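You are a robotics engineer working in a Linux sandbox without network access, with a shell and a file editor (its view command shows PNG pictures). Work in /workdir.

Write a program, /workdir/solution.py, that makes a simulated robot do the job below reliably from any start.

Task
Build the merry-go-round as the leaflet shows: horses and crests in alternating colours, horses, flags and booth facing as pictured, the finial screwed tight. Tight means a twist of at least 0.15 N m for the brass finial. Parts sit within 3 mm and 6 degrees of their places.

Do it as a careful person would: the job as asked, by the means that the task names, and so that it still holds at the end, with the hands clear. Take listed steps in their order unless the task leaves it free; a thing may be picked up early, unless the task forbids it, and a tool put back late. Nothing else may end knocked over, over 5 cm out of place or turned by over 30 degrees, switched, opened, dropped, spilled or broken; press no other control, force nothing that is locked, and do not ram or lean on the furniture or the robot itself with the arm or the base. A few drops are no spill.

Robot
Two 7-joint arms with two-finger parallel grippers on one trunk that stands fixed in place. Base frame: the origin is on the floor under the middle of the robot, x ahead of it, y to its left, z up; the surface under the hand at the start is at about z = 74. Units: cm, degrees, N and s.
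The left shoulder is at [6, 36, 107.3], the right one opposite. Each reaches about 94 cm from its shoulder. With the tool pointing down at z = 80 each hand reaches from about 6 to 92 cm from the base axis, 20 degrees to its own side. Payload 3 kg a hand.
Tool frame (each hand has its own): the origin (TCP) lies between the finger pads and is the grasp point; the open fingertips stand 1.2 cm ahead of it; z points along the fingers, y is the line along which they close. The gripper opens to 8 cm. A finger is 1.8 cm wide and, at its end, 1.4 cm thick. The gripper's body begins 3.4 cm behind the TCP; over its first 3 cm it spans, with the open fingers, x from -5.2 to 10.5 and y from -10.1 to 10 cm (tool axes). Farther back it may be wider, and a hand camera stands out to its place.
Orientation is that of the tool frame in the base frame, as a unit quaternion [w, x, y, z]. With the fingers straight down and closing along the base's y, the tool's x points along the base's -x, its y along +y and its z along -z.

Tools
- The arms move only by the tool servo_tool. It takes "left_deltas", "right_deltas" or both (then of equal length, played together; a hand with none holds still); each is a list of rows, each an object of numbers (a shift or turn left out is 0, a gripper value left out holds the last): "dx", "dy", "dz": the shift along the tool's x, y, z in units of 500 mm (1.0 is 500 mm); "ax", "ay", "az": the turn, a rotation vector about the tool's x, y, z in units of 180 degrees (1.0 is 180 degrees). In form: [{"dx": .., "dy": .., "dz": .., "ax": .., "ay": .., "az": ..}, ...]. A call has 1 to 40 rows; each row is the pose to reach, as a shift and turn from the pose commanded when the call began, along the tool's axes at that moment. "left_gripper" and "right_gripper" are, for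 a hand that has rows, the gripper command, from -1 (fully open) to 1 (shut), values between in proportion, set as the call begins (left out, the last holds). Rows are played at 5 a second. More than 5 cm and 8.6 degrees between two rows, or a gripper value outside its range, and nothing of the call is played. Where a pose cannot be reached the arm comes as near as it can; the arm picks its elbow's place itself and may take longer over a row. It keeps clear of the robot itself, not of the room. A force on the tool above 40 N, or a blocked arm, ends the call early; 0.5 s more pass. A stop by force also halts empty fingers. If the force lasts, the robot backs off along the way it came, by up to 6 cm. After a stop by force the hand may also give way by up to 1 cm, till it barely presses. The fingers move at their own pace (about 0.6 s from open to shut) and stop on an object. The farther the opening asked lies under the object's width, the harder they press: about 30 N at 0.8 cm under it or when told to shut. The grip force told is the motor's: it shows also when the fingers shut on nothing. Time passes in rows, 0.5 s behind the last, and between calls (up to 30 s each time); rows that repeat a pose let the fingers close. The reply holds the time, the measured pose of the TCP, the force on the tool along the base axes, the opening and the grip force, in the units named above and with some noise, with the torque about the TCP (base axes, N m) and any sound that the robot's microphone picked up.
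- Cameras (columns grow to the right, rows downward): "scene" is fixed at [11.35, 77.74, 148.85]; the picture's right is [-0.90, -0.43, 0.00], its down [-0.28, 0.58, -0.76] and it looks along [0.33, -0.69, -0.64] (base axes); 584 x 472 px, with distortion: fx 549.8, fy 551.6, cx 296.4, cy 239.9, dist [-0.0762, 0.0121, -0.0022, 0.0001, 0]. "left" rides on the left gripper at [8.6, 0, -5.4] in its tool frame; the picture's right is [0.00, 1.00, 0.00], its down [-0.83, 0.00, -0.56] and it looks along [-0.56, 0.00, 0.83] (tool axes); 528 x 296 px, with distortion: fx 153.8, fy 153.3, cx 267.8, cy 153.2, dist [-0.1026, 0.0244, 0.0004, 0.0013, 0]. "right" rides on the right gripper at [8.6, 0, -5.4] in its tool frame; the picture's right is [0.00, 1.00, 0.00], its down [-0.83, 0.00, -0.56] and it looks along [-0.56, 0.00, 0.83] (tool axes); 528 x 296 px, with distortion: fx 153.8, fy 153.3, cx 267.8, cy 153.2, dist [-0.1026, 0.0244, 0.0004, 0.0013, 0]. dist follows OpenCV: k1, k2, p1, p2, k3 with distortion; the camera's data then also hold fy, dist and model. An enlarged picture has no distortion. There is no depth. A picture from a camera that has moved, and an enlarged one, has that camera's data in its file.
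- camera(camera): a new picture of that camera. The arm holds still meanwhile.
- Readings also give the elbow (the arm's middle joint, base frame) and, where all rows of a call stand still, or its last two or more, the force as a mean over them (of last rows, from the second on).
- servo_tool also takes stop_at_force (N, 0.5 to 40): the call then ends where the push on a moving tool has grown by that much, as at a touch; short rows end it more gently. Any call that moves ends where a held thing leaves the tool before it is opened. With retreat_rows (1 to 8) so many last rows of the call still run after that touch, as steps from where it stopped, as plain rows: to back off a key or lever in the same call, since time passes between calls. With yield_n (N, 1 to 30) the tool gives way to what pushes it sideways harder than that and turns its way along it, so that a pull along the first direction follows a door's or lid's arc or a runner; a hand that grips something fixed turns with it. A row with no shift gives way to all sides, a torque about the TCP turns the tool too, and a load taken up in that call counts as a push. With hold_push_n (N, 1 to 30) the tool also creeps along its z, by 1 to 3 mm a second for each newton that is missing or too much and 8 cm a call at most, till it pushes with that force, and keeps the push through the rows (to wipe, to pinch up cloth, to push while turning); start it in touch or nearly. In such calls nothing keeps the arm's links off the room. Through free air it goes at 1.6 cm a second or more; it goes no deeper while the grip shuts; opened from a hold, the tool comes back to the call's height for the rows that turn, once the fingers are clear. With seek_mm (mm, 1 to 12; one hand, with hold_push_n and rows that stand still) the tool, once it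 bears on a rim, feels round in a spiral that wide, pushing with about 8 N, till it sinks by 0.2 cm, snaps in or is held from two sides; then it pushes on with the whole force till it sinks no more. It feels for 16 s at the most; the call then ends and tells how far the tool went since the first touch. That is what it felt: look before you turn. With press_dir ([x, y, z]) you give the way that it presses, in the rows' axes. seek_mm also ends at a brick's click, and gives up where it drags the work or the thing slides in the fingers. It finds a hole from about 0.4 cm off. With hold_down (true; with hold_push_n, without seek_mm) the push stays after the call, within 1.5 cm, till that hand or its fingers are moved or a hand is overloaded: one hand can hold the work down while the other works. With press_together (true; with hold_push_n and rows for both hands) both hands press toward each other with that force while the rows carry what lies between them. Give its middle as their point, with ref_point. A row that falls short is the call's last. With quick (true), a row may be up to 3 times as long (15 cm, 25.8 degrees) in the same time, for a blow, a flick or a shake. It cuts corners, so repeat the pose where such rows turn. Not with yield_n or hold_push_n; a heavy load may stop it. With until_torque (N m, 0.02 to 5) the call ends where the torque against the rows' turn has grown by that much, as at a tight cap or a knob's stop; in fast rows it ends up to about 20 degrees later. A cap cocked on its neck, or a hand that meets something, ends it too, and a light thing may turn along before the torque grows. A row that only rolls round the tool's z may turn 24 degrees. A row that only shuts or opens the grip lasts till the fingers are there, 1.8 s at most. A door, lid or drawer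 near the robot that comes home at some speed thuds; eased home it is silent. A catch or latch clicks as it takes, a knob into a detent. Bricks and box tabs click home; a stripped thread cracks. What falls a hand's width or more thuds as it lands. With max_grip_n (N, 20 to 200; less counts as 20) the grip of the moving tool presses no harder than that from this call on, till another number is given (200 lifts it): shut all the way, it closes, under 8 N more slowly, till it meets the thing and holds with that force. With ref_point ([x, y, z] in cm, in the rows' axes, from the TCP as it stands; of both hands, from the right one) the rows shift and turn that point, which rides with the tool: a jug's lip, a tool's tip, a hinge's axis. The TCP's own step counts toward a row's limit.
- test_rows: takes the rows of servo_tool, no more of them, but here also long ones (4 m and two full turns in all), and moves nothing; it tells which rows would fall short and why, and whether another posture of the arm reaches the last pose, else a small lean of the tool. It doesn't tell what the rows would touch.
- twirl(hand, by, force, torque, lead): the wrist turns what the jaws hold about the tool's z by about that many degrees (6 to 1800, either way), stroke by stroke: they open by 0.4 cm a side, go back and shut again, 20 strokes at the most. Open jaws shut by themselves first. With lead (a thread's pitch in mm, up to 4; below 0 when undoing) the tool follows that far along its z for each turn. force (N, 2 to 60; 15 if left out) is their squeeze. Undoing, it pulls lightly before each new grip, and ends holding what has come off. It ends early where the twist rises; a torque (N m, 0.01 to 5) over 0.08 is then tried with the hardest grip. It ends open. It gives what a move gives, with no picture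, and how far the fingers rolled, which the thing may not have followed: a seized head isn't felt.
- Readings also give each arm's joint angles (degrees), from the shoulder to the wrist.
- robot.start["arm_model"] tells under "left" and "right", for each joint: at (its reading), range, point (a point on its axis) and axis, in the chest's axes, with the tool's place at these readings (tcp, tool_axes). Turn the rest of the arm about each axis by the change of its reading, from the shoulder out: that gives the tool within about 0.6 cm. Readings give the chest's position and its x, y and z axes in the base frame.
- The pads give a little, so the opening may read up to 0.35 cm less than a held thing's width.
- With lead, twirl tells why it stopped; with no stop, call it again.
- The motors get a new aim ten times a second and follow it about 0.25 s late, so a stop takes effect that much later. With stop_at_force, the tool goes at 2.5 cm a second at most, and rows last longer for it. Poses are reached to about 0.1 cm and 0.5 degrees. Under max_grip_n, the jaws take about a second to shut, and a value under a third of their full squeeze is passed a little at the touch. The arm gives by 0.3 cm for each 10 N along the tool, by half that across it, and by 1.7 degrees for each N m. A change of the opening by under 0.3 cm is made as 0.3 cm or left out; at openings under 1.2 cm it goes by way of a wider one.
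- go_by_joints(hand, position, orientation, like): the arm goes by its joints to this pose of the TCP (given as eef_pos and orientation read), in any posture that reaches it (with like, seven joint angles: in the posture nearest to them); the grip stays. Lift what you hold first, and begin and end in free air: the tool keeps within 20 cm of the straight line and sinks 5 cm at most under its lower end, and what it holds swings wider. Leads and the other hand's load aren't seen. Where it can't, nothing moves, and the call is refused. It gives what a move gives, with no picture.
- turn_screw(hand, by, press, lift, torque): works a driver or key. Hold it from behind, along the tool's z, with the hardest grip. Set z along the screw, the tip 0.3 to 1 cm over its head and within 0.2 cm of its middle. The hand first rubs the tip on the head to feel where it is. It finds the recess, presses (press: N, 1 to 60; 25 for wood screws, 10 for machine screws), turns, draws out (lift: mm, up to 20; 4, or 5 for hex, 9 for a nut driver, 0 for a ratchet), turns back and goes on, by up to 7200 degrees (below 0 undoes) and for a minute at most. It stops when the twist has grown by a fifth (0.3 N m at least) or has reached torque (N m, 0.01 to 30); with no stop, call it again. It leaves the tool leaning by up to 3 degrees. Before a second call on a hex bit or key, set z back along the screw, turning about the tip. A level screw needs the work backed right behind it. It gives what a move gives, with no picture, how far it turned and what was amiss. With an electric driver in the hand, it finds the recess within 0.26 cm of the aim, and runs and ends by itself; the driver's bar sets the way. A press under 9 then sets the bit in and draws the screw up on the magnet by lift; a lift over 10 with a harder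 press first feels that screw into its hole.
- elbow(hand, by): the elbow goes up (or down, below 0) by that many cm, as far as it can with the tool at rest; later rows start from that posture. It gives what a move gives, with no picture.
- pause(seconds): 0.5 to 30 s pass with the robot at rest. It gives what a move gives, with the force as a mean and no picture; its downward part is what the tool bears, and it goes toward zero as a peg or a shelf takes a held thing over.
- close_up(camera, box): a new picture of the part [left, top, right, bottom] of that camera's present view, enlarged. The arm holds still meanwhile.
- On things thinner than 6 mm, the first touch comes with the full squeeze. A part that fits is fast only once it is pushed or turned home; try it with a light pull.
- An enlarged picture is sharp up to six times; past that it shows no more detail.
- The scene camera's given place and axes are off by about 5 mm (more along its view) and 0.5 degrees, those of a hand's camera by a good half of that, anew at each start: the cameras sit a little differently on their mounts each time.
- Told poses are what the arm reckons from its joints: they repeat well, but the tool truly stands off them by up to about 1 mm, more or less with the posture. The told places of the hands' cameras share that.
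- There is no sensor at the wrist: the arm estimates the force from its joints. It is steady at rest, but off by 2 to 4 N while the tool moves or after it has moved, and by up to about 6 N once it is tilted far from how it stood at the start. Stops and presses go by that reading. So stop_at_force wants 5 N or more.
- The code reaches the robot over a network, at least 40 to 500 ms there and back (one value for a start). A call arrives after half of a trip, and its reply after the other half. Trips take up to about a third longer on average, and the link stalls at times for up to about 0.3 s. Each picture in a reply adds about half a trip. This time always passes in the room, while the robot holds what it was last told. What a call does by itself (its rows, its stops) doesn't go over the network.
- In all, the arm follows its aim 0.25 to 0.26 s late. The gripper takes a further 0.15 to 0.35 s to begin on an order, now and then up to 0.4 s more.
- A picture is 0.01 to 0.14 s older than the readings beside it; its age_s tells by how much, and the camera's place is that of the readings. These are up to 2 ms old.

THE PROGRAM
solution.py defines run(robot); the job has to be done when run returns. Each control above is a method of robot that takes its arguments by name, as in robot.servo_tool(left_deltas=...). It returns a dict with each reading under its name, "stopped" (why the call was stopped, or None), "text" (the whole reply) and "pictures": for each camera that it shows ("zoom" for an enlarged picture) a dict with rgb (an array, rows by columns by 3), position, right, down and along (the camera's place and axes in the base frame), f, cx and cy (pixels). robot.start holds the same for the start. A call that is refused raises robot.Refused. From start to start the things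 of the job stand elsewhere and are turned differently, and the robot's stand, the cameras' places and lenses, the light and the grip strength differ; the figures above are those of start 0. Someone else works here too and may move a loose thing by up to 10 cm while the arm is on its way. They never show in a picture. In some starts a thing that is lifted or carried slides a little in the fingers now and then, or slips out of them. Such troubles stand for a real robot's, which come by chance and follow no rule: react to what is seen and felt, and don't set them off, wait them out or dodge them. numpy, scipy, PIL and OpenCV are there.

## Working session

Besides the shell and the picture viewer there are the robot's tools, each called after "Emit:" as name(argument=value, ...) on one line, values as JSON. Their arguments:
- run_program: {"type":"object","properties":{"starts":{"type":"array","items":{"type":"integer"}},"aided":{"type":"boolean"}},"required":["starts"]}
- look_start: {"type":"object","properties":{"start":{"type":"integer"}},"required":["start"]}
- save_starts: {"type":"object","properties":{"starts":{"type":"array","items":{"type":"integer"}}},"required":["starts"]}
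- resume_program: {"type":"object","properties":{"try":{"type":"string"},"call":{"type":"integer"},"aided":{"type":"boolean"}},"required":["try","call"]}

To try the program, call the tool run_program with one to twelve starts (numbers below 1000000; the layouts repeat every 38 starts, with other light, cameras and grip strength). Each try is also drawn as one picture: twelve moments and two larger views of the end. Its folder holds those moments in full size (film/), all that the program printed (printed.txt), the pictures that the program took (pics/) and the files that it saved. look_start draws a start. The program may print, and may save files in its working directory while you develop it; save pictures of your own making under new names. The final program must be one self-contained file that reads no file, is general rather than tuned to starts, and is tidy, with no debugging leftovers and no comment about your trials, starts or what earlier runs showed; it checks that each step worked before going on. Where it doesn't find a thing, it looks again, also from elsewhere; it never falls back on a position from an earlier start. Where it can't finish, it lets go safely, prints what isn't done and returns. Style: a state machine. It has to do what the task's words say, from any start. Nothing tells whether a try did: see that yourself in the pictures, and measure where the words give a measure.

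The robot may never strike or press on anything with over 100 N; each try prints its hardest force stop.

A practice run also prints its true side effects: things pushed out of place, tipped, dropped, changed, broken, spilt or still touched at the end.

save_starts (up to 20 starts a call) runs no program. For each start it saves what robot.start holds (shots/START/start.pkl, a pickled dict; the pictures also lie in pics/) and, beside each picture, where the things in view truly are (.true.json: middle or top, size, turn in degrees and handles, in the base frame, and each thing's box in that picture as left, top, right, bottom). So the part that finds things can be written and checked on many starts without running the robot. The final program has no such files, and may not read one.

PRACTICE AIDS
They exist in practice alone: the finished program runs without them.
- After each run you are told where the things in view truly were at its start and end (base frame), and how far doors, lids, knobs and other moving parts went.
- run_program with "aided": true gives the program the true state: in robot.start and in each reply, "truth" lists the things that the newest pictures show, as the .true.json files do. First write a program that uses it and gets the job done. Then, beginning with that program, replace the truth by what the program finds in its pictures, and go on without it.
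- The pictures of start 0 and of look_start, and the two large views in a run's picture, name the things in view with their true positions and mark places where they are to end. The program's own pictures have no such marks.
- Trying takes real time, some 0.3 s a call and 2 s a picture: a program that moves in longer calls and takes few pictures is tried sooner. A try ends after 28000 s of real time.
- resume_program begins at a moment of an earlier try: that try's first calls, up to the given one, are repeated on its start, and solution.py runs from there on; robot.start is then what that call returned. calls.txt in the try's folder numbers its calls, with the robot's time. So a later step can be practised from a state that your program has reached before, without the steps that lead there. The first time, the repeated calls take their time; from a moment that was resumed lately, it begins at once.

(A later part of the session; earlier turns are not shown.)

```bash
cd /workdir; cat src/50_plan.py
```

```text
# ---------------------------------------------------------------- planning

class Room:
    """Tells how far a hand, its wrist and its load keep from the things round them."""

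    FAR = 3.0

    def __init__(self, world, without=(), margin=0.6):
        things = [thing for thing in world.things if thing.kind is not MAT and thing not in without]
        clouds = [(thing.skin, margin * (thing.kind is LEAFLET)) for thing in things] + [(world.clutter, 0.7)]
        self.points = np.concatenate([cloud for cloud, _ in clouds])
        self.padding = np.concatenate([np.full(len(cloud), padding) for cloud, padding in clouds])
        self.tree, self.level = cKDTree(self.points), world.level

    def of_balls(self, middles, radius):
        distance, index = self.tree.query(middles, distance_upper_bound=radius + self.FAR)
        gaps = distance - np.r_[self.padding, 0][index]
        return min(gaps.min(), (middles[:, 2] - self.level(middles)).min()) - radius

    def of_hand(self, tool, gap):
        local = carry(inv(tool), self.points)
        close = (np.abs(local - (3, 0, -11)) < np.add((9, 10.5, 13), self.FAR)).all(1)
        local, padding, least = local[close], self.padding[close], self.FAR
        for pose, half, radius in finger_boxes(gap) + PALM + BRACKETS:
            core = np.subtract(half, radius)
            outside = np.abs((local - pose[:3, 3]) @ pose[:3, :3]) - core
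            gaps = np.linalg.norm(np.maximum(outside, 0), axis=1) + np.minimum(outside.max(1), 0) - padding
            corners = carry(tool @ pose, CORNERS * core)
            above = (corners[:, 2] - self.level(corners)).min()
            least = min(least, gaps.min(initial=np.inf) - radius, above - radius)
        return least

    def of_wrist(self, chain, joints):
        points = chain.forward(joints)[1]
        return self.of_balls(points[4] + np.outer((0, 0.2, 0.4), points[3] - points[4]), 6.5)

    def of_both(self, tool, gap, load):
        spare = self.of_hand(tool, gap)
        return spare if load is None else min(spare, self.of_balls(carry(tool @ load.local, load.kind.shape.skin), 0))


CORNERS = grid((-1, 1), (-1, 1), (-1, 1))
HOVER = 6.0


def drawn_back(tool, by):
    return tool @ shift(z=-by)


@dataclass
class Path:
    """Poses of the tool with the arm's joints at each."""
    poses: list
    postures: list
    strain: float = 0.0

    def on_to(self, chain, *stops):
        """This path continued through stops, turning whichever way round suits the wrist; or None."""
        path = self
        for stop in stops:
            if near(path.poses[-1], stop, 0.01, 0.05):
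                continue
            options = []
            for long_way in (False, True):
                leg = between(path.poses[-1], stop, 3.5, 7.5, long_way)
                postures = chain.trace(leg, path.postures[-1])
                if postures:
                    strain = chain.strain(postures[-1]) + 0.2 * long_way
                    options.append(Path(path.poses + leg, path.postures + postures, max(path.strain, strain)))
                    if strain < 0.2:
                        break
            if not options:
                return None
            path = min(options, key=lambda option: option.strain)
        return path


def find_route(world, arm, goal, gap):
    """The lowest way to a pose that keeps clear of everything."""
    room = Room(world, [arm.load])
    ends = [(tool, room.of_both(tool, gap, arm.load)) for tool in (arm.aim, goal)]

    def is_clear(tool, joints):
        wanted = min(1.5, *(spare - 0.2 + 0.05 * apart(tool, end)[0] for end, spare in ends))
        return room.of_both(tool, gap, arm.load) >= wanted and room.of_wrist(arm.chain, joints) > 0

    def ways():
        """Stops on the way: first level ones, and last a slanting way by a point above where the tool aims."""
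        detours = product((0, 2, 4, 7, 11, 16, 22), (0, 6), (0, 4, -10))
        for lift, back, ahead in sorted(detours, key=lambda detour: np.abs(detour).sum()):
            first, last = drawn_back(arm.aim, back), drawn_back(goal, back)
            height = max(first[2, 3], last[2, 3]) + lift
            yield first, *(shift(ahead, 0, height - tool[2, 3]) @ tool for tool in (first, last)), last
        for lift, height in product((0, 7), (10, 6, 14)):
            yield raised(arm.aim, lift), raised(drawn_back(goal, -HOVER), height)

    for stops in ways() if arm.chain.reaches(goal) else ():
        path = Path([arm.aim], [arm.joints]).on_to(arm.chain, *stops, goal)
        if path and all(map(is_clear, path.poses[1:], path.postures[1:])) and arm.can_follow(path.poses):
            return path.poses[1:] + [goal]
    return None


def viewpoint(point, distance, yaw, lean=0.0):
    """The tool's pose for its camera to look at a point from a distance."""
    camera = pointing_down(0, 0, 0, yaw, lean) @ MOUNT
    return shift(*(point - camera[:3, 3] - distance * camera[:3, 2])) @ camera @ inv(MOUNT)


def ball(middle, radius):
    return middle + radius * np.r_[np.eye(3), -np.eye(3)]


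@dataclass(eq=False)
class Seat:
    """A place for a kind of part: on the part in another seat, or else in the base frame."""
    kind: Kind
    local: np.ndarray
    base: "Seat" = None
    thing: Thing = None
    entry: float = None
    attempts: int = 0
    pinches: int = 0
    is_new: bool = True      # not yet inspected
    is_off: bool = False     # found to be wrong, and past mending

    def __post_init__(self):
        self.entry = self.kind.entry if self.entry is None else self.entry

    @property
    def pose(self):
        return self.local if self.base is None else self.base.thing.pose @ self.local

    @property
    def stances(self):
        """The ways in which a part may come to stand here, the right one first."""
        leans = [np.multiply(way, lean) for lean in self.kind.play for way in (1, -1)]
        return [self.pose, self.pose @ turn(z=180),
                *(self.pose @ shift(z=0.27 + norm(lean) / 90) @ turn(*lean) @ shift(z=-0.3) for lean in leans)]

    @property
    def is_askew(self):
        """Whether the part leans or rides high in its socket. A flag cannot lean far in its own."""
        if not (self.thing and self.kind.holder):
            return False
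        off = inv(self.pose) @ self.thing.pose
        return norm(off[:3, 3]) > 0.27 or tilt_of(off) > (6 if self.kind is FLAG else 3.5)

    def holds(self, pose, distance=0.25, angle=4.5):
        """Whether a part at this pose is in the seat. In a socket it may still be askew."""
        bounds = (0.6, 42) if self.kind.holder else (distance, angle)
        return any(near(other, self.pose, *bounds) for other in self.kind.alike(pose))

    def vacate(self):
        self.thing.pass_to(None)
        self.thing, self.is_new, self.is_off = None, True, False

    def take(self, thing):
        thing.pose = min(thing.kind.alike(thing.pose), key=lambda pose: apart(pose, self.pose)[1])
        thing.pass_to(self.base.thing)
        self.thing = thing


def open_seat(kind, place, local):
    """A seat on a bare top, for a thing at a pose in the frame of that place."""
    pose = place @ local
    return Seat(kind, raised(pose, place[2, 3] - kind.shape.lowest(pose)), entry=0.0)


def leaflet_seats(plinth):
    """The seats in the order of the leaflet's steps. The crests end at the front, which a leaning hand can reach."""
    platform, column = Seat(PLATFORM, shift(z=2.2), plinth), Seat(COLUMN, shift(z=4.4), plinth)
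    deck, canopy = Seat(DECK, shift(z=6.4), column), Seat(CANOPY, standing(0, 0, 6.9, 30), column)
    return [platform, *(Seat(HORSES[k % 2], local, platform) for k, local in enumerate(HORSE_SEATS)),
            column, deck, *(Seat(CRESTS[k % 2], CREST_SEATS[k], deck) for k in (3, 4, 2, 5, 0, 1)),
            canopy, Seat(FINIAL, shift(z=3.5), canopy),
            Seat(BOOTH, BOOTH_SEAT, plinth), *(Seat(FLAG, local, plinth) for local in FLAG_SEATS)]


# Joint angles of the right arm at rest: with its elbow up, then swung outwards and inwards.
POSTURES = np.array([(-7, -15, -11, 143, -3, 52, -16), (59, -48, -71, 139, -49, 70, 18), (66, -64, -72, 137, -59, 82, 25),
                     (-94, -44, 69, 139, 45, 67, -52), (-101, -58, 72, 138, 56, 78, -60)], float)


def rest_pose(arm):
    return pointing_down(48, 50 * SIDE[arm.name], 102)


def rest_postures(arm):
    mirror = np.array([-SIDE[arm.name], 1] * 4)[:7]
    return [arm.chain.follow(rest_pose(arm), posture * mirror) for posture in POSTURES]


def is_wound_up(arm):
    return np.abs(arm.joints[[0, 2, 4]]).max() > 80


@dataclass
class Move:
    """One way to bring a thing to a seat. Of the poses in which it looks alike, it is taken in one."""
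    thing: Thing
    start: np.ndarray
    grip: Grip
    seat: Seat
    cost: float
    wide: float = None               # the opening on the way in
    arm: Arm = None
    posture: np.ndarray = None       # to be taken first, at rest
    views: list = None               # of the thing where it is picked up
    held: np.ndarray = None          # the thing's pose in the hand
    misses: int = 0
    strokes: int = 0
    slides: int = 0

    @property
    def pick(self):
        return self.start @ self.grip.pose

    @property
    def place(self):
        return self.seat.pose @ self.grip.pose

    @property
    def ajar(self):
        return max(self.grip.width + 0.9, 2.2)


def is_workable(tool):
    """Whether the tool points downwards and closes about level."""
    return tool[2, 2] < -0.4 and abs(tool[2, 1]) < 0.45


def awkwardness(tool):
    """Grows from zero as the tool turns its camera from the robot's side, or closes on a slope."""
    return abs(wrap(yaw_of(tool) - 180)) / 400 + 4 * abs(tool[2, 1])


def faces_robot(thing):
    return abs(wrap(yaw_of(thing.pose) + 90)) < 15


class Planner:
    """Chooses the thing, the grip, the arm and its posture for a seat.

    A bold one goes closer to the leaflet, and folds an arm tighter.
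    """

    LEAST_ROOM = 0.15

    def __init__(self, world, arms, failed, is_bold):
        self.world, self.arms, self.failed = world, arms, failed
        self.least_stretch = 0.0 if is_bold else 17.5
        self.room_without = lru_cache(None)(lambda *things: Room(world, things, -0.2 if is_bold else 0.6))
        self.postures = lru_cache(None)(rest_postures)
        self.spares = {}

    def spare(self, room, tool, grip, gap, lift=0.0):
        """The least room that the hand has at a pose, on its way back from there, and above it."""
        tool = raised(tool, 0.4 * grip.grazes)
        key = room, gap, (tool + 1e-6).round(2).tobytes()
        if key not in self.spares:
            poses = [drawn_back(tool, by) for by in (0, 1, 2, 4, HOVER)]
            poses += [raised(tool, by) for by in np.arange(lift, 0.5, -1.5)]
            self.spares[key] = Room.FAR
            for pose in poses:
                if self.spares[key] > 0:
                    self.spares[key] = min(self.spares[key], room.of_hand(pose, gap))
        return self.spares[key]

    def opening(self, room, pick, grip):
        """The room at a pick with the fingers' opening; that is a narrow one only if it leaves more room."""
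        wide, narrow = min(grip.width + 2.0, 8.0), max(grip.width + 1.0, 1.5)
        return max((self.spare(room, pick, grip, gap), gap) for gap in (wide, narrow))

    def arms_for(self, *tools):
        """The arms that can work at these poses, without folding too tightly or meeting the other one at its rest."""
        if not all(map(is_workable, tools)):
            return []
        tightest = min(arm.chain.stretch(drawn_back(tool, HOVER)) for arm in self.arms for tool in tools)
        return [arm for arm in self.arms if tightest > self.least_stretch and arm.chain.reaches(*tools)
                and min(SIDE[arm.name] * tool[1, 3] for tool in tools) > -36]

    def picks(self, thing, loose):
        poses = ((start, grip, start @ grip.pose) for start in thing.kind.alike(thing.pose)
                 for grip in thing.kind.grips if loose or not grip.loose)
        return [(start, grip, pick) for start, grip, pick in poses if self.arms_for(pick)]

    def options(self, things, seats, loose=False, gone=()):
        """The moves that leave room for the hand, cheapest first, each with the cost of its tightness."""
        moves = []
        for thing in things:
            for (start, grip, pick), (seat, cost) in product(self.picks(thing, loose), seats):
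                place = seat.pose @ grip.pose
                arms = self.arms_for(place, pick)
                if arms:
                    cost += 0.5 * max(min(arm.chain.stretch(pick) for arm in arms) - ARM_LENGTH + 4, 0)
                    looks_outwards = seat.base and seat.local[:2, 3] @ (seat.local @ grip.pose)[:2, 0] < -1
                    cost += grip.cost + awkwardness(pick) + awkwardness(place) + 0.6 * bool(looks_outwards)
                    cost += 0.01 * (pick[0, 3] + norm(pick[:3, 3] - place[:3, 3]))
                    moves.append(Move(thing, start, grip, seat, cost))
        for move in sorted(moves, key=lambda move: move.cost):
            spare, move.wide = self.opening(self.room_without(*gone), move.pick, move.grip)
            if spare > self.LEAST_ROOM:
                room = self.room_without(*gone or [move.thing])
                spare = min(spare, self.spare(room, move.place, move.grip, move.ajar, move.seat.entry + 2.5))
            if spare > self.LEAST_ROOM:
                yield move, 1.5 * max(0.8 - spare, 0) + 8 * max(0.4 - spare, 0)

    def strain(self, move, chain, path):
        """How hard a move is on an arm that begins with a path; infinite if it cannot make it."""
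        strain = 0.0
        for tool, room in ((move.pick, self.room_without()), (move.place, self.room_without(move.thing))):
            path = path.on_to(chain, raised(tool, 10), drawn_back(tool, HOVER), tool)
            if path is None or room.of_wrist(chain, path.postures[-1]) < 0.5:
                return np.inf
            strain += chain.strain(path.postures[-1])
            path = path.on_to(chain, raised(tool, 10))
            if path is None:
                return np.inf
        return strain + path.strain

    def beginnings(self, move):
        """The arms and postures that may begin a move, as (cost, arm, posture)."""
        for arm in self.arms_for(move.pick, move.place):
            if not any(other is arm and near(pick, move.pick, 1, 12) for other, pick in self.failed):
                across = 0.04 * max(-SIDE[arm.name] * (move.pick[1, 3] + move.place[1, 3]), 0)
                yield across + 0.5 * is_wound_up(arm), arm, None
                for number, posture in enumerate(self.postures(arm)):
                    yield across + 0.4 + 0.1 * number, arm, posture

    def choose(self, things, seats, loose=False):
        chosen, least = None, np.inf
        for move, tightness in islice(self.options(things, seats, loose), 60):
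            if move.cost > least - 0.15:
                break
            for cost, arm, posture in sorted(self.beginnings(move), key=lambda beginning: beginning[0]):
                cost += move.cost + tightness
                if cost < least - 0.15:
                    path = Path([arm.aim], [arm.joints]) if posture is None else Path([rest_pose(arm)], [posture])
                    cost += self.strain(move, arm.chain, path)
                    if cost < least:
                        chosen, least = replace(move, arm=arm, posture=posture, cost=cost), cost
        return chosen

    def onward(self, thing, pose, goal):
        """The cost of bringing a thing on from another pose to a seat, if there is one to go to."""
        if goal is None:
            return 0.0
        options = self.options([Thing(thing.kind, pose)], [(goal, 0.0)], gone=[thing])
        return next((move.cost + tightness for move, tightness in options), np.inf)

    def empty_holders(self, thing, goal):
        """The holders that a thing may go into, its own too if it is turned round."""
        world, kind = self.world, thing.kind
        taken = [world.holder_of(other) for other in world.all_of(*family_of(kind)) if other is not thing]
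        seats = [Seat(kind, local, Seat(holder.kind, holder.pose, thing=holder))
                 for holder in world.all_of(kind.holder) if holder not in taken for local in holder.kind.alike(np.eye(4))]
        return [(seat, self.onward(thing, seat.pose, goal)) for seat in seats
                if not any(near(seat.pose, pose, 1, 30) for pose in kind.alike(thing.pose))]

    def free_places(self, thing):
        """Open places on the mats, each in a dozen turns."""
        room, steps = self.room_without(thing), np.arange(-9, 9.1, 3)
        places = np.concatenate([carry(mat.pose, grid(steps, steps, [MAT_HEIGHT])) for mat in self.world.all_of(MAT)])
        free = np.minimum(room.tree.query(places + (0, 0, 3))[0], 12)
        awkward = 0.1 * np.linalg.norm(places - thing.middle, axis=1) + 0.5 * np.maximum(52 - places[:, 0], 0)
        return [standing(*place, yaw) for place in places[np.argsort(awkward - free)[:2]] for yaw in range(0, 360, 30)]

    def resting_places(self, thing, goal):
        """Where a thing may be stood up to be gripped anew, each with the cost of going on from there."""
        if thing.kind.holder:
            seats = self.empty_holders(thing, goal)
        else:
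            tilts, seats = [(0, 0), *(ring(10, 4) if lies(thing.pose) else ())], []
            for upright in self.free_places(thing):
                cost = self.onward(thing, upright, goal)
                seats += [(open_seat(thing.kind, upright, turn(*tilt, 0)), cost + 0.05 * norm(tilt)) for tilt in tilts]
        return [(seat, cost) for seat, cost in seats if cost < np.inf]

    def lying_places(self, thing):
        """Where a thing may be laid down again: best flat, and with its top towards the robot's middle."""
        poses = [(0.0, rest) for rest in thing.kind.rests()[1:] if tilt_of(rest) < 100]
        poses.append((1.0, shift(*-thing.middle) @ thing.pose))
        seats = [(open_seat(thing.kind, place, pose), cost) for place in self.free_places(thing) for cost, pose in poses]
        return [(seat, cost + 2 * seat.pose[:2, 2] @ unit(seat.pose[:2, 3])) for seat, cost in seats
                if not near(seat.pose, thing.pose, 5, 35)]

    def stretch(self, plinth_pose):
        """How far the arms must stretch to the back of a carousel that stands at a pose."""
        return max(arm.chain.stretch(pointing_down(*plinth_pose[:3, 3] + (7, 0, 20))) for arm in self.arms)

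    def is_handy(self, plinth):
        return faces_robot(plinth) and self.stretch(plinth.pose) < ARM_LENGTH - 3

    def is_on_table(self, point, margin=0.0):
        """Whether a point lies by a margin behind the mats' front edges, which are near the table's."""
        return point[0] - margin >= max((mat.middle[0] for mat in self.world.all_of(MAT)), default=np.inf) - MAT_SIDE / 2

    def handy_places(self, plinth):
        """Where the plinth may stand between the mats, in easy reach and with its front to the robot."""
        room, seats = self.room_without(plinth), []
        for offset in grid(np.arange(-10, 3, 2), np.arange(-6, 7, 2), (0,)):
            pose = standing(*(plinth.middle + offset), -90) @ shift(*-PLINTH.shape.middle)
            skin = carry(pose, PLINTH.shape.skin)
            spare = room.tree.query(skin)[0].min()
            on_table = offset[0] >= 0 or self.is_on_table(plinth.middle + offset, 7)
            is_better = not faces_robot(plinth) or self.stretch(pose) < self.stretch(plinth.pose) - 1.5
            if is_better and spare > 0.7 and on_table and np.all(self.world.level(skin) == self.world.table):
                cost = 0.1 * norm(offset) + 0.15 * max(6 - spare, 0) + 0.5 * max(self.stretch(pose) - ARM_LENGTH + 5, 0)
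                seats.append((Seat(PLINTH, pose), cost))
        return seats

    def move_aside(self, thing, goal):
        """A move that stands a thing up better for its seat, or else lays it down where it is easier to take."""
        move = self.choose([thing], self.resting_places(thing, goal), loose=True)
        if move is None and tilt_of(thing.pose) > 10:
            return self.choose([thing], self.lying_places(thing), loose=True)
        return move

    def has_room(self, thing, room):
        return any(self.opening(room, pick, grip)[0] > 0.3 for _, grip, pick in self.picks(thing, True))

    def blocker(self, thing):
        """The small part that must go before the hand has room at a thing, if there is one."""
        others = [other for other in self.world.things
                  if other.kind.tilts and other is not thing and self.world.group(other) == [other]]
        others = sorted(others, key=lambda other: norm(other.middle - thing.middle))[:5]
        for count, last in enumerate([None, *others]):
            if self.has_room(thing, self.room_without(*others[:count])):
                return last
        return None

    def make_way(self, thing, seats):
        """A move that takes the blocker of a thing aside, or else early to a socket of its own."""
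        other = self.blocker(thing)
        if other is None:
            return None
        aside = [(seat, cost) for seat, cost in self.resting_places(other, None)
                 if norm(seat.pose[:3, 3] - thing.middle) > 12]
        own = [(seat, 0.0) for seat in seats if seat.kind is other.kind and seat.base.thing and not seat.thing]
        return self.choose([other], aside) or self.choose([other], own if other.kind.holder and not other.carrier else [])

    def open_spots(self, thing):
        """Where a flat part can slide to over the table, the most open places first."""
        room, skin, seats = self.room_without(thing), thing.skin[::3], []
        least = min(room.tree.query(skin)[0].min(), 0.6) - 0.3
        for step in grid(np.arange(-16, 9, 2), np.arange(-12, 13, 1.5), (0,)):
            way = skin + np.linspace(0, 1, 17)[:, None, None] * step
            spares = np.minimum(room.tree.query(way)[0].min(1), 5)
            is_downhill = np.all(self.world.level(way) <= self.world.level(thing.middle))
            if norm(step) > 2 and spares.min() > least and is_downhill and self.is_on_table(thing.middle + step, -1.5):
                seats.append((Seat(thing.kind, shift(*step) @ thing.pose), 0.1 * (norm(step) + step[0]) - spares[-1]))
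        return sorted(seats, key=lambda seat: seat[1])

    def drag(self, thing):
        """A move that draws a flat part into the open from where no finger fits beside it."""
        if not thing.kind.holder or abs(thing.pose[2, 1]) < 0.97:
            return None
        room, seats = self.room_without(thing), self.open_spots(thing)
        roomy = list(islice((seat for seat in seats if self.has_room(Thing(thing.kind, seat[0].pose), room)), 4))
        face = carry(thing.pose, thing.kind.shape.dabs)
        face = face[face[:, 2] > face[:, 2].mean()]
        spots = face[[np.linalg.norm(face - thing.middle, axis=1).argmin(), room.tree.query(face)[0].argmax()]]
        stand_in = Thing(replace(thing.kind, period=360, grips=touches(thing.pose, spots)), thing.pose)
        move = self.choose([stand_in], roomy or seats[:8], loose=True)
        return move and replace(move, thing=thing, wide=0.0)

    def pinch(self, seat):
        """A move that starts with the open fingers upright round the top of a part that is askew in its socket."""
        top = carry(inv(seat.pose) @ seat.thing.pose, seat.kind.shape.middle * (0, 0, 1.6))
        beside = replace(seat, local=seat.local @ shift(*top[:2]))
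        move = self.choose([Thing(seat.kind, beside.pose)], [(beside, 0.0)])
        return move and replace(move, thing=seat.thing, start=beside.pose, seat=seat, wide=move.ajar)

    def move_to(self, seat, things):
        """A move straight to the seat, or else one that brings a thing nearer to that."""
        move = self.choose(things, [(seat, 0.0)])
        for thing in things:
            move = move or self.move_aside(thing, seat)
        return move
```

```bash
cd /workdir; cat src/15_parts.py; cat dev/h_drag.py; cat dev/tail.py
```

```text
# ---------------------------------------------------------------- the parts

def pointing_down(x, y, z, yaw=0.0, lean=0.0):
    """The tool at a point, its camera towards -x at yaw 0; a lean lowers the camera."""
    return standing(x, y, z, yaw) @ turn(y=180 - lean)


# Grip forces in N. With the middle one the fingers slide on the tight finial before the plinth turns along.
FULL_GRIP, SCREW_GRIP, LIGHT_GRIP = 200, 32, 20


@dataclass
class Grip:
    """The tool's pose in a part's frame."""
    pose: np.ndarray
    width: float
    cost: float
    loose: bool              # it serves only to stand the part up or to lay it elsewhere
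    grazes: bool = False     # the fingers all but touch what the part lies on
    force: float = FULL_GRIP


def grips(point, width, yaws, leans=(0,), backs=(0.0,), loose=False):
    """Grips with the pads' middle at a point, or drawn back from it to keep off the table."""
    return [Grip(pointing_down(*point, yaw, lean) @ shift(z=-0.4 - back), width,
                 abs(lean) / 40 + 2 * back, loose) for yaw, lean, back in product(yaws, leans, backs)]


def hub_grips(height, width, yaws):
    """Grips on a part's hub from straight above, and leaning ones for where it stands far off."""
    leaning = grips((0, 0, height), width, yaws, (-30, -15, 15, 30), (0.2,))
    return grips((0, 0, height), width, yaws) + [replace(grip, cost=grip.cost + 1) for grip in leaning]


def lengthwise(length):
    """Loose grips on both ends of a part that lies on its side."""
    return [Grip(turn(x=-90) @ grip.pose, length, grip.cost, True)
            for grip in grips((0, -length / 2, 0), length, BY_FACES, (-40, -20, 0, 20), (0, 0.6))]


def tip_depth(lean):
    """How far the rounded fingertips reach below the pads' middle."""
    return 0.45 * (1 + abs(np.cos(np.radians(lean))) + abs(np.sin(np.radians(lean))))


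def touches(pose, spots):
    """Grips of no width, with the fingertips on these spots of a part's upper face."""
    return [Grip(inv(pose) @ pointing_down(x, y, z + tip_depth(lean), yaw, lean) @ shift(z=-0.4), 0.0, abs(lean) / 40, True, True)
            for (x, y, z), yaw, lean in product(spots, range(0, 360, 30), (0, -25, 25))]


def by_edges(x, z, width, thickness, leans, slant=0.0, loose=False):
    """Grips on a flat part that lies on its face, closing across it at a slant to its x."""
    def offset(yaw, lean):
        return np.sign(lean * (yaw - 180)) * (tip_depth(lean) + 0.1 - thickness / 2)

    return [Grip(shift(x, 0, z) @ turn(y=-slant) @ pointing_down(0, offset(yaw, lean), 0, yaw, lean) @ shift(z=-0.4),
                 width, 3.0, loose, True) for yaw in BY_ENDS for lean in leans]


def anyhow(thickness, pinches, spots):
    """Light, loose grips on a flat part that has tumbled: across it at (x, z, width, slant), or on its faces at (x, z)."""
    leans = -120, -90, -60, 60, 90, 120
    across = [by_edges(x, z, width, thickness, leans, slant, True) for x, z, width, slant in pinches]
    faces = [grips((x, 0, z), thickness, BY_FACES, range(-150, 181, 30), loose=True) for x, z in spots]
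    return [replace(grip, cost=3.5, force=LIGHT_GRIP) for some in across + faces for grip in some]


def booth_grips():
    """Grips on the walls, or light ones on the sharp eaves; also off centre, for a booth that lies."""
    return [Grip(standing(0, 0, z, yaw) @ pointing_down(-np.sign(lean) * out, 0, 0, 0, lean) @ shift(z=-0.4),
                 width + eaves, abs(lean) / 40 + 2 * out + 3 * eaves, abs(lean) == 90,
                 force=LIGHT_GRIP if eaves else FULL_GRIP)
            for width, yaws in ((2.6, BY_ENDS), (2.0, BY_FACES)) for z, eaves in ((2.3, 0.0), (3.6, 0.4))
            for yaw, lean, out in product(yaws, (0, -90, *SLANTS, 90), (0, 0.4, 0.75))]


def pole_grips(lean):
    """Grips on a flag's pole, so low that the finger comes away under the pennant."""
    height = min(5.38 - 1.5 / np.sin(np.radians(abs(lean))), 3.6)
    return grips((-0.65, 0, height), 0.5, BY_ENDS, (lean,), (0, 0.4))


@dataclass(eq=False)
class Kind:
    """What is known of a sort of thing before it is seen."""
    name: str
    shape: Shape
    period: float = 360.0        # the turn after which it looks the same
    grips: list = field(default_factory=list)
    entry: float = 0.0           # how far above its seat it comes free
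    holder: "Kind" = None
    tilts: tuple = ()            # at which it can lie on its side
    play: tuple = ()             # the turns about x and y by which it can lean in its socket, either way
    doubts: tuple = (0,)         # turns after which it looks nearly the same
    marks: tuple = tuple(PAINTS)  # the paints by which it is looked for

    def rests(self):
        """Its poses at rest with its middle over the origin, the upright one first."""
        poses = [turn(x=tilt) @ shift(*-self.shape.middle) for tilt in (0, *self.tilts)]
        return [raised(pose, -self.shape.lowest(pose)) for pose in poses]

    def tumbles(self):
        """Poses with its middle at the origin and any side up."""
        tilts = [(tilt, yaw) for tilt in range(0, 181, 30) for yaw in
                 np.linspace(0, self.period, 1 + round(self.period / 33 * np.sin(np.radians(tilt))), endpoint=False)]
        return [turn(x=tilt) @ turn(z=yaw) @ shift(*-self.shape.middle) for tilt, yaw in tilts]

    def spun(self, pose, angle):
        """A pose turned about the plumb line through its middle."""
        middle = shift(*carry(pose, self.shape.middle))
        return middle @ turn(z=angle) @ inv(middle) @ pose

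    def alike(self, pose):
        return [pose @ turn(z=angle) for angle in np.arange(0, 360, self.period)]

    def mistakable(self, pose):
        poses = [pose @ turn(z=angle) for angle in self.doubts]
        return [raised(other, self.shape.lowest(pose) - self.shape.lowest(other)) for other in poses]


def plinth_shape():
    peg = loft((hexagon(2.0), 2.2), (hexagon(2.0), 5.6), (hexagon(1.7), 5.8), crease=0.4)
    sockets = [socket(2.64, 2.04, 0.98).at(BOOTH_SEAT)] + [socket(2.44, 0.44, 0.98).at(s) for s in FLAG_SEATS]
    lawn = [p for p in grid(np.linspace(-7, 7, 6), np.linspace(-7.5, 6.5, 6)) if norm(p) > 5]
    return (prism(rectangle(-8.48, 8.48, -11.48, 8.07), 0, 1.6, crease=0.5) + peg + joined(sockets)
            + lathe((4.23, 1.6), (4.23, 2.2), count=48) + dabs("wood", ring(3.2, 12), 2.2)
            + dabs("green", lawn + [(-2.8, -10.5), (-2.8, -9)], 1.6))


def disc_shape(radius, thickness, hub_radius, height, hole, paint, socket_shape):
    return (lathe((radius, 0), (radius, thickness), count=72) + sixfold(socket_shape)
            + lathe((hub_radius, thickness), (hub_radius, height)) + line(hexagon(hole), height)
            + dabs(paint, ring(hub_radius - 0.3, 12), height)
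            + dabs(paint, ring(hub_radius, 12), (thickness + height) / 2)
            + dabs("wood", np.r_[ring(3.5, 6), ring(radius - 1, 6)], thickness))


def canopy_shape():
    slope = shift(5.8, 0, 0.4) @ turn(y=25.5)
    seam = line([(0, 0), (-4.85, 0)], closed=False).at(slope)
    stripe = dabs("red", [(-0.8, 0), (-2.5, 0)]).at(turn(z=15) @ slope)
    return (lathe((5.8, 0), (5.8, 0.4), (1.4, 2.5), (1.4, 3.5), count=48) + line(ring(0.36, 12), 3.5)
            + sixfold(seam + seam.at(turn(z=30)) + stripe) + dabs("red", ring(0.9, 6), 3.5)
            + sixfold(dabs("grey", [(-0.8, 0), (-2.5, 0)]).at(turn(z=45) @ slope)))


def column_shape():
    head = loft((hexagon(1.6), 6.4), (hexagon(1.6), 7.7), (hexagon(1.25), 7.9), crease=0.6)
    bands = [lathe((1.71, z - 0.18), (1.71, z + 0.18)) for z in (2.0, 3.9, 5.8)]
    return (lathe((1.7, 0), (1.7, 6.4)) + head + joined(bands)
            + lathe((0.3, 7.9), (0.3, 11.0), (0.18, 11.1), count=12, crease=0)
            + joined(dabs("yellow", ring(1.7, 12), z) for z in (1.0, 2.95, 4.85))
            + dabs("yellow", ring(1.35, 6), 6.4))


def horse_shape(coat):
    outline = [
        (-0.45, 0), (0.45, 0), (0.6, 0.15), (0.6, 0.96), (0.3, 0.96), (0.3, 2.88), (0.97, 3.03),
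        (1.75, 2.8), (1.63, 2.1), (1.94, 2.05), (2.07, 3.05), (1.42, 3.3), (1.48, 3.66),
        (1.79, 4.51), (2.21, 4.31), (2.43, 4.6), (1.58, 5.6), (1.48, 5.27), (1.34, 5.29),
        (0.87, 4.21), (0.3, 4.34), (0.3, 7.8), (-0.3, 7.8), (-0.3, 4.34), (-0.8, 4.25),
        (-1.38, 3.93), (-1.39, 4.01), (-1.95, 4.01), (-2.29, 3.23), (-2.09, 2.85), (-1.51, 3.51),
        (-1.38, 3.25), (-1.67, 2.35), (-2.29, 1.79), (-2.07, 1.55), (-1.35, 2.08), (-0.72, 2.96),
        (-0.3, 2.89), (-0.3, 0.96), (-0.6, 0.96), (-0.6, 0.15)]
    hide = [(-1.0, 3.7), (-1.1, 3.2), (-1.3, 2.6), (-0.6, 3.25), (0, 3.1), (0.6, 3.25), (1.0, 3.5),
            (1.1, 3.9), (1.4, 4.4), (1.6, 4.8)]
    return cut_out(outline, 0.6, dabs(coat, hide) + dabs("yellow", [(0, z) for z in (2.1, 5.0, 5.7, 6.4, 7.1)]))


def crest_shape(paint):
    outline = mirrored([(0.85, 0), (1.0, 0.15), (1.0, 0.75), (3.2, 0.75), (3.2, 1.85), (3.07, 2.2),
                        (2.8, 2.42), (2.4, 2.5), (2.0, 2.42), (1.72, 2.25), (1.45, 2.67),
                        (1.03, 2.96), (0.55, 3.14), (0, 3.2)])
    oval = line(ring(1, 16) * (0.9, 0.76) + (0, 2.0)) + line([(-3.2, 0.96), (3.2, 0.96)], closed=False)
    ground = mirrored([(2.9, 1.2), (2.2, 1.2), (1.3, 1.17), (2.4, 2.1), (1.3, 2.2), (0.9, 2.7)])
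    return cut_out(outline, 0.4, oval + dabs(paint, ground))


def flag_shape():
    outline = [(-1.1, 0), (1.1, 0), (1.2, 0.1), (1.2, 0.94), (-0.4, 0.94), (-0.4, 5.2), (2.1, 6.1),
               (-0.4, 7.0), (-0.4, 7.2), (-0.9, 7.2), (-0.9, 0.94), (-1.2, 0.94), (-1.2, 0.1)]
    return cut_out(outline, 0.4, line([(-0.4, 5.2), (-0.4, 7.0)], closed=False)
                   + dabs("brown", [(0, 5.7), (0, 6.1), (0, 6.5), (0.6, 6.1), (1.2, 6.1)])
                   + dabs("yellow", [(-0.65, z) for z in (2, 3.5, 5, 6.5)]))


def booth_shape():
    body = prism(centred(2.6, 2.0), 0, 3.75) + loft((centred(3.0, 2.4), 3.75), (centred(1.2, 0.02), 4.75), crease=0.6)
    pane = grid((-0.5, 0, 0.5), (2.1, 2.4, 2.7))
    window = line(rectangle(-0.8, 0.8, 1.85, 2.95), 1) + dabs("blue", pane, 1)
    walls = dabs("wood", pane, -1) + joined(dabs("wood", pane[::2], side).at(turn(y=90)) for side in (-1.3, 1.3))
    return (body + (window + walls).at(turn(x=90))
            + dabs("red", grid((-1.05, 0, 1.05), (-0.6, 0, 0.6)), 4.25) + dabs("red", centred(2.7, 2.05), 3.92))


def finial_shape():
    return (lathe((0.9, 0), (0.9, 0.9), count=24) + lathe((1.29, 0.9), (1.29, 1.9), count=24)
            + lathe((1.1, 1.9), (0.89, 2.3), (0.6, 2.53), (0.3, 2.62), count=24, crease=0.5)
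            + lathe((0.3, 2.62), (0.3, 2.93), (0.08, 3.32), count=12, crease=0)
            + dabs("yellow", ring(0.9, 6), 0.4) + dabs("yellow", ring(1.29, 8), 1.4)
            + dabs("yellow", ring(0.89, 6), 2.3))


def mat_shape():
    inside, outside = np.linspace(-12, 12, 5), np.linspace(-10, 10, 3)
    return (prism(centred(MAT_SIDE, MAT_SIDE), 0, MAT_HEIGHT, crease=0.3) + dabs("grey", grid(inside, inside), MAT_HEIGHT)
            + dabs("wood", np.r_[grid((-15.5, 15.5), outside), grid(outside, (-15.5, 15.5))]))


def leaflet_shape():
    plan = rectangle(9.4, 15.3, 1.3, 8.0)
    sheet = (prism(rectangle(-21, 21, 0, 29.7), -0.3, 0, crease=0.3) + line(plan)
             + dabs("green", [(12.3, 1.9), (14.6, 2), (-3, 2.4), (-17.5, 21.5), (-13.5, 21)])
             + dabs("grey", grid((-19.5, -10, 4.5, 19), (2, 6, 12))))
    return sheet.at(shift(z=0.7) @ turn(x=60)) + dabs("wood", grid(np.linspace(-18, 18, 7), (-2.5,)))


MAT_SIDE, MAT_HEIGHT = 27.6, 0.7
BOOTH_SEAT = shift(-6.2, -9.5, 1.6)
FLAG_SEATS = shift(6.0, -9.9, 1.6), shift(0.8, -9.9, 1.6)
HORSE_SEATS = [turn(z=60 * k) @ shift(0, -5.4, 0.6) for k in range(6)]
CREST_SEATS = [turn(z=60 * k) @ shift(0, -6.8, 0.5) for k in range(6)]
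ALL_ROUND, BY_FLATS, BY_ENDS, BY_FACES = range(0, 360, 15), range(30, 360, 60), (90, 270), (0, 180)
SLANTS, STEEP = (*range(-65, -25, 5), *range(25, 70, 5)), (-65, -60, 45, 50, 55, 60, 65)

MAT = Kind("mat", mat_shape(), 90)
LEAFLET = Kind("leaflet", leaflet_shape())
HORSE_HOLDER = Kind("horse holder", socket(1.24, 0.64, 0.9), 180)
CREST_HOLDER = Kind("crest holder", socket(2.04, 0.44, 0.7), 180)
FLAG_HOLDER = Kind("flag holder", socket(2.44, 0.44, 0.9), 180)
PLINTH = Kind("plinth", plinth_shape(), grips=hub_grips(4.2, 2.0, BY_FLATS))
PLATFORM = Kind("platform", disc_shape(7.6, 0.6, 1.8, 2.2, 2.04, "red", HORSE_HOLDER.shape.at(HORSE_SEATS[0])),
                60, hub_grips(1.7, 3.6, ALL_ROUND), entry=3.6)
DECK = Kind("upper deck", disc_shape(8.0, 0.5, 1.7, 1.6, 1.64, "yellow", CREST_HOLDER.shape.at(CREST_SEATS[0])),
            60, hub_grips(1.55, 3.4, ALL_ROUND), entry=4.7)
CANOPY = Kind("canopy", canopy_shape(), 60, hub_grips(3.4, 2.8, ALL_ROUND), entry=4.2)
COLUMN = Kind("column", column_shape(), 60,
              hub_grips(7.6, 1.6, BY_FLATS) + grips((0, 0, 5.0), 3.4, ALL_ROUND, (45, 50, 55), loose=True),
              entry=1.4, tilts=(90,), doubts=(0, 15, 30, 45))
HORSES = [Kind(f"{name} horse", horse_shape(coat),
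               grips=grips((0, 0, 6.85), 0.6, BY_ENDS) + grips((0, 0, 6.9), 0.6, BY_ENDS, SLANTS)
               + by_edges(0, 6.9, 0.6, 0.6, STEEP)
               + anyhow(0.6, [(0, 6.9, 0.6, 0), (0, 0.3, 1.2, 0), (-0.1, 3.1, 4.36, 0), (0, 3.03, 4.35, -29),
                              (0.1, 3.14, 5.49, 32), (-0.24, 3.57, 5.44, 50)], [(0, 6.9), (0, 0.6)]),
               entry=0.9, holder=HORSE_HOLDER, tilts=(90,), play=((0, 5.5),), doubts=(0, 180))
          for name, coat in (("white", "grey"), ("brown", "brown"))]
CRESTS = [Kind(f"{paint} crest", crest_shape(paint), 180,
               grips((0, 0, 2.2), 0.4, BY_FACES, backs=(0, 1.15))
               + grips((0, 0, 2.5), 0.4, BY_FACES, (-45, 45), (0, 0.5, 0.9))
               + grips((0, 0, 1.6), 6.4, BY_ENDS, loose=True)
               + grips((0, 0, 1.5), 6.4, BY_ENDS, SLANTS, (0.8,), loose=True)
               + by_edges(0, 1.7, 6.4, 0.4, STEEP)
               + anyhow(0.4, [(0, 1.5, 6.4, 0), (0, -0.3, 2.0, 0), (0, 1.6, 3.2, 90), (2.45, 1.62, 1.75, 90)],
                        [(0, 1.3), (2.3, 1.5)]),
               entry=0.7, holder=CREST_HOLDER, tilts=(90,), play=((8, 0), (34, 0))) for paint in ("blue", "teal")]
FINIAL = Kind("finial", finial_shape(), 30,
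              grips((0, 0, 1.45), 2.58, range(0, 360, 30)) + lengthwise(3.3)
              + grips((0, 0, 1.45), 2.58, BY_ENDS, (-115, -100, -85, *SLANTS, 85, 100, 115), (0, 0.2, 0.7), loose=True),
              entry=0.7, tilts=(90, 130, 67))
BOOTH = Kind("booth", booth_shape(), grips=booth_grips() + lengthwise(4.8),
             entry=1.0, tilts=(88,), doubts=(0, 90, 180, 270), marks=("red",))
FLAG = Kind("flag", flag_shape(),
            grips=[grip for lean in SLANTS if abs(lean) >= 30 for grip in pole_grips(lean)]
            + by_edges(-0.65, 3.2, 0.5, 0.4, STEEP)
            + anyhow(0.4, [(-0.65, 3.2, 0.5, 0), (0, 0.47, 2.4, 0), (0.6, 6.1, 3.0, 0), (0.7, 0.47, 0.94, 90)],
                     [(0, 0.6), (0.2, 6.1)]),
            entry=1.0, holder=FLAG_HOLDER, tilts=(90,), play=((4.5, 0),), doubts=(0, 180))

DISCS = PLATFORM, DECK, CANOPY

# The kinds of one form, with their number, by the side of the plinth on which they are laid out.
KIT = {"left": [([MAT], 1), ([PLATFORM], 1), ([CANOPY], 1), (HORSES, 6)],
       "right": [([MAT], 1), ([DECK], 1), ([COLUMN], 1), (CRESTS, 6), ([FLAG], 2), ([BOOTH], 1), ([FINIAL], 1)]}


def family_of(kind):
    return next((kinds for kinds in (HORSES, CRESTS) if kind in kinds), [kind])
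def go(job,state,until=State.PLAN):
    while state is not until:
        log(state.name,'call',job.robot.n); STATE[0]=state.name
        try: state=getattr(job,state.name.lower())()
        except Dropped: state=State.RECOVER
def hook(job,state):
    go(job,state); W=job.world
    for kind in (CRESTS[0],HORSES[0],FLAG):
        P=Planner(W,job.arms.values(),[],False); pl=job.plinth.thing; side=-1 if kind.holder is not HORSE_HOLDER else 1
        places=[pl.middle*(1,1,0)+(x,side*y,0) for x in (-6,0,6) for y in (13,30,34)]
        seats=[(open_seat(kind,standing(*p[:2],W.level(p),yaw),kind.rests()[1]),3*(W.level(p)>W.table)) for p in places for yaw in (0,90,180,270)]
        seats=[(s,c) for s,c in seats if Room(W).tree.query(carry(s.pose,kind.shape.skin))[0].min()>1 and np.ptp(W.level(carry(s.pose,kind.shape.skin)))==0]
        job.move=P.choose(job.free(kind),seats,True)
        if not job.move: print(kind.name,'no lay'); continue
        th=job.move.thing; go(job,State.APPROACH)
        for k in range(2):
            job.move=Planner(W,job.arms.values(),[],False).drag(th)
            if not job.move: print(kind.name,'no drag',th.middle,tilt_of(th.pose)); break
            m=job.move; p0=th.pose; want=(m.place-m.pick)[:2,3]; go(job,State.APPROACH)
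            print(kind.name,'z %.1f'%th.middle[2],'lean %.0f'%(180-tilt_of(m.pick)),'want',want.round(1),'got',(th.pose-p0)[:2,3].round(1),'turned %.0f'%apart(p0,th.pose)[1])
    return State.DONE


# ======================= development harness
import pickle, time, os, io, traceback
np.set_printoptions(precision=2,suppress=True,linewidth=200)
LOGF=open('log.txt','w',buffering=1)
def log(*a): print(*a,file=LOGF)
KINDS={k.name:k for k in [MAT,LEAFLET,HORSE_HOLDER,CREST_HOLDER,FLAG_HOLDER,PLINTH,PLATFORM,DECK,CANOPY,COLUMN,*HORSES,*CRESTS,FINIAL,BOOTH,FLAG]}
LAST=['']
class Proxy:
    def __init__(s,robot): s.r=robot; s.n=0; s.start=robot.start; s.Refused=robot.Refused; s.truth=robot.start.get('truth')
    def __getattr__(s,name):
        f=getattr(s.r,name)
        def g(**k):
            s.n+=1
            try: r=f(**k)
            except s.Refused as e:
                log('  #%d %s REFUSED %s'%(s.n,name,e)); raise
            if r.get('truth'): s.truth=r['truth']
            LAST[0]=r.get('text','')
            if name not in('camera','close_up','test_rows'):
                h=k.get('hand') or ('left' if 'left_deltas' in k else 'right')
                log('  #%d %s %s rows %d t %.0f pos'%(s.n,name,h[0],len(k.get(h+'_deltas',[])),r.get('clock',0)),np.array(r[h+'_eef_pos']),'F',np.array(r[h+'_force']).round(1),'Tz %.2f'%r[h+'_torque'][2],'gap',r[h+'_finger_gap'],'gf',r[h+'_grip_force'],'J',np.array(r[h+'_joint angles']).round().astype(int),('STOP '+str(r['stopped'])) if r['stopped'] else '',' '.join(l for l in r['text'].split('\n') if not l.startswith(('left_','right_','clock','chest')))[:300] if (name!='servo_tool' or r['stopped'] or 'sound' in r['text']) else '')
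            return r
        return g
class Pk(pickle.Pickler):
    def persistent_id(s,o):
        if isinstance(o,Kind): return ('k',o.name)
        if isinstance(o,Proxy): return ('r',0)
        if isinstance(o,State): return ('s',o.name)
        if isinstance(o,type) and globals().get(o.__name__) is o: return ('c',o.__name__)
def unpickle(path,robot):
    class U(pickle.Unpickler):
        def persistent_load(s,p): return {'k':lambda:KINDS[p[1]],'r':lambda:robot,'s':lambda:State[p[1]],'c':lambda:globals()[p[1]]}[p[0]]()
    return U(open(path,'rb')).load()
NV=[0]; JOB=[None]
_view_of=Arm.view_of
def view_of(self,picture):
    v=_view_of(self,picture); v.n=self.robot.n if self.robot.n else -1-(self.name=='right')
    pic={k:picture[k] for k in ('f','fy','cx','cy','dist') if k in picture}
    with open('views.pkl','ab') as f: pickle.dump(dict(n=v.n,hand=self.name,pic=pic,png=cv2.imencode('.png',v.rgb)[1],tool=v.tool,gap=v.gap,mount=v.mount,cast=v.cast,joints=self.joints,truth=self.robot.truth),f)
    return v
Arm.view_of=view_of
TN={'plinth':'plinth','platform':'platform','horse':'horse','column':'column','deck':'deck','crest':'crest','finial':'finial','booth':'booth','flag':'flag','canopy':'canopy'}
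def versus(thing):
    T=[t for t in (JOB[0].robot.truth or []) if thing.kind.name.split()[-1] in t['name']]
    if not T: return ''
    t=min(T,key=lambda t:norm(thing.middle-t['centre']))
    return 'TRUE err %s yaw %.1f tilt %s'%(thing.middle-t['centre'],wrap(yaw_of(thing.pose)-t['yaw'],thing.kind.period),t.get('tilt'))
_locate=World.locate
def locate(self,thing,views,spread,poses=None,**o):
    before=thing.pose; t=time.process_time(); f=_locate(self,thing,views,spread,poses,**o)
    fr=o.get('frame'); fr=shift(*thing.middle) if fr is None else fr
    log('    fit %-11s v%s s%.2f e %.2f p %.2f n %4.0f%s'%(thing.kind.name,[v.n for v in views],spread[0],f.edges,f.paint,f.support,'' if f.is_fair else ' BAD'),'d',untwist(inv(fr)@f.pose@inv(before)@fr) if f.pose is not None else None,'lean %.1f'%tilt_of(f.pose) if f.pose is not None and thing.kind.holder else '',versus(thing),'%.1fs'%(time.process_time()-t))
    with open('fits.pkl','ab') as g: pickle.dump(dict(views=[v.n for v in views],kind=thing.kind.name,before=before,pose=f.pose,world=[(x.kind.name,x.pose,x.rides_on(thing)) for x in self.things]),g)
    return f
World.locate=locate
_gather=World.gather
def gather(self,kinds,count,views,centre,reach,askew=False):
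    t=time.process_time(); got=_gather(self,kinds,count,views,centre,reach,askew)
    log('  gather',kinds[0].name,'%d/%d'%(len(got),count),'%.0fs'%(time.process_time()-t))
    for g in got: log('      ',g.kind.name,g.middle,'yaw %.0f tilt %.0f'%(yaw_of(g.pose),tilt_of(g.pose)),versus(g))
    return got
World.gather=gather
_find_route=find_route
_cf=Arm.can_follow
def can_follow(self,poses):
    r=_cf(self,poses)
    if not r: log("  CANT follow",len(poses),LAST[0][:260].replace("\n"," "))
    return r
Arm.can_follow=can_follow
def find_route(world,arm,goal,gap):
    r=_find_route(world,arm,goal,gap)
    if r is None: log('  NO ROUTE',arm.name,goal[:3,3],'yaw %.0f tilt %.0f'%(wrap(yaw_of(goal)-180),180-tilt_of(goal)))
    return r
_rib=rib_shift
def rib_shift(*a):
    r=_rib(*a); log('  ribs %.1f height %.2f'%(r,JOB[0].height())); return r
_fm=find_mount
def find_mount(*a):
    m,f=_fm(*a); log('  mount',untwist(inv(MOUNT)@m),'e %.2f p %.2f'%(f.edges,f.paint)); return m,f
def run(robot):
    px=Proxy(robot); cfg=eval(open('/workdir/dev/cfg.txt').read())
    if cfg.get('resume'):
        job,state,px.n=unpickle(cfg['resume'],px)
        for arm in job.arms.values(): arm.readings.update(robot.start)
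        for q in job.seats: q.__dict__.setdefault('pinches',0)
        for k,v in vars(Job(Proxy(type('R',(),dict(start={**job.arms['left'].readings,'pictures':{n:a.lens for n,a in job.arms.items()}},Refused=None))))).items(): job.__dict__.setdefault(k,v)
    else: job,state=Job(px),State.FIND_PLINTH
    JOB[0]=job; os.makedirs('st',exist_ok=True); t0=time.time()
    try:
        if cfg.get('hook'): exec(open(cfg['hook']).read(),globals()); state=hook(job,state)
        while state is not State.DONE:
            for arm in job.arms.values():
                for k in ('pictures','truth','text'): arm.readings.pop(k,None)
                arm.lens={**arm.lens,'rgb':np.broadcast_to(np.uint8(0),arm.lens['rgb'].shape)}
            if state in (State.PLAN,State.ALIGN,State.SCREW,State.SEARCH,State.INSPECT,State.CARRY,State.PUT_BACK,State.SURVEY,State.RECOVER,State.STRAIGHTEN,State.EASE_BACK):
                with open('st/%04d_%s.pkl'%(px.n,state.name),'wb') as f: vs=job.move and job.move.views; job.move and setattr(job.move,'views',[]); Pk(f).dump((job,state,px.n)); job.move and setattr(job.move,'views',vs)
            if state.name==cfg.get('until') or sum(s.thing is not None for s in job.seats)>=cfg.get('seats',99) or time.time()-t0>cfg.get('limit',2400): break
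            m=job.move; t=time.process_time()
            log('%s call %d real %.0f'%(state.name,px.n,time.time()-t0),*(() if state is not State.APPROACH else (m.thing.kind.name,m.arm.name,'seat' if m.seat in job.seats else 'REST','at',m.thing.middle,'yaws %.0f %.0f leans %.0f %.0f cost %.2f %s'%(wrap(yaw_of(m.pick)-180),wrap(yaw_of(m.place)-180),180-tilt_of(m.pick),180-tilt_of(m.place),m.cost,m.posture))))
            STATE[0]=state.name
            if state is State.STRAIGHTEN: log('  PINCH',job.seats.index(m.seat),m.arm.name,'yaw %.0f lean %.0f cost %.1f'%(wrap(yaw_of(m.place)-180),180-tilt_of(m.place),m.cost))
            if state is State.PLAN and cfg.get('skip'):
                q=job.next_seat()
                if q and q.attempts>=cfg['skip'] and (q.kind.holder or q.kind is BOOTH): log('  SKIP',q.kind.name); print('SKIP',q.kind.name); job.seats.remove(q); job.missing=[]
            try: state=getattr(job,state.name.lower())()
            except Dropped: state=State.RECOVER
    except Exception:
        log(traceback.format_exc()); print('CRASH',traceback.format_exc()[-300:])
    job.report(); print('seated',sum(s.thing is not None for s in job.seats),'attempts',''.join('%x'%s.attempts for s in job.seats),'pinches',''.join('%x'%s.pinches for s in job.seats),'calls',px.n,'real %.0f cpu %.0f'%(time.time()-t0,time.process_time()),'MB',__import__('resource').getrusage(0).ru_maxrss//1024)
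    if cfg.get('after'): exec(open(cfg['after']).read(),globals()); after(job)
# ---- deliberate drops
CFG=eval(open('/workdir/dev/cfg.txt').read()); STATE=['']; DROPS=[None]
_fly=Job.fly
def fly(self,arm,goal,gap=None):
    if DROPS[0] is None:
        import re; m=re.search(r'start(\d+)',os.getcwd()); log('  cwd',os.getcwd()) if not m else 0
        DROPS[0]=dict(CFG.get('drops',{}).get(int(m[1]) if m else -1,{}))
    k=self.seats.index(self.move.seat) if self.move and self.move.seat in self.seats else None
    if arm.load and k in DROPS[0] and STATE[0]=='CARRY':
        route=find_route(self.world,arm,goal,arm.gap)
        if route:
            share=DROPS[0].pop(k); arm.play(route[:max(1,int(share*len(route)))]); log('  DROP',arm.load.kind.name,arm.load.middle,'over',arm.load.skin[:,2].min()-self.world.table)
            arm.play([arm.aim],gap=arm.gap+1.0); arm.play([arm.aim]*2,gap=0.0)
    return _fly(self,arm,goal,gap)
Job.fly=fly
```

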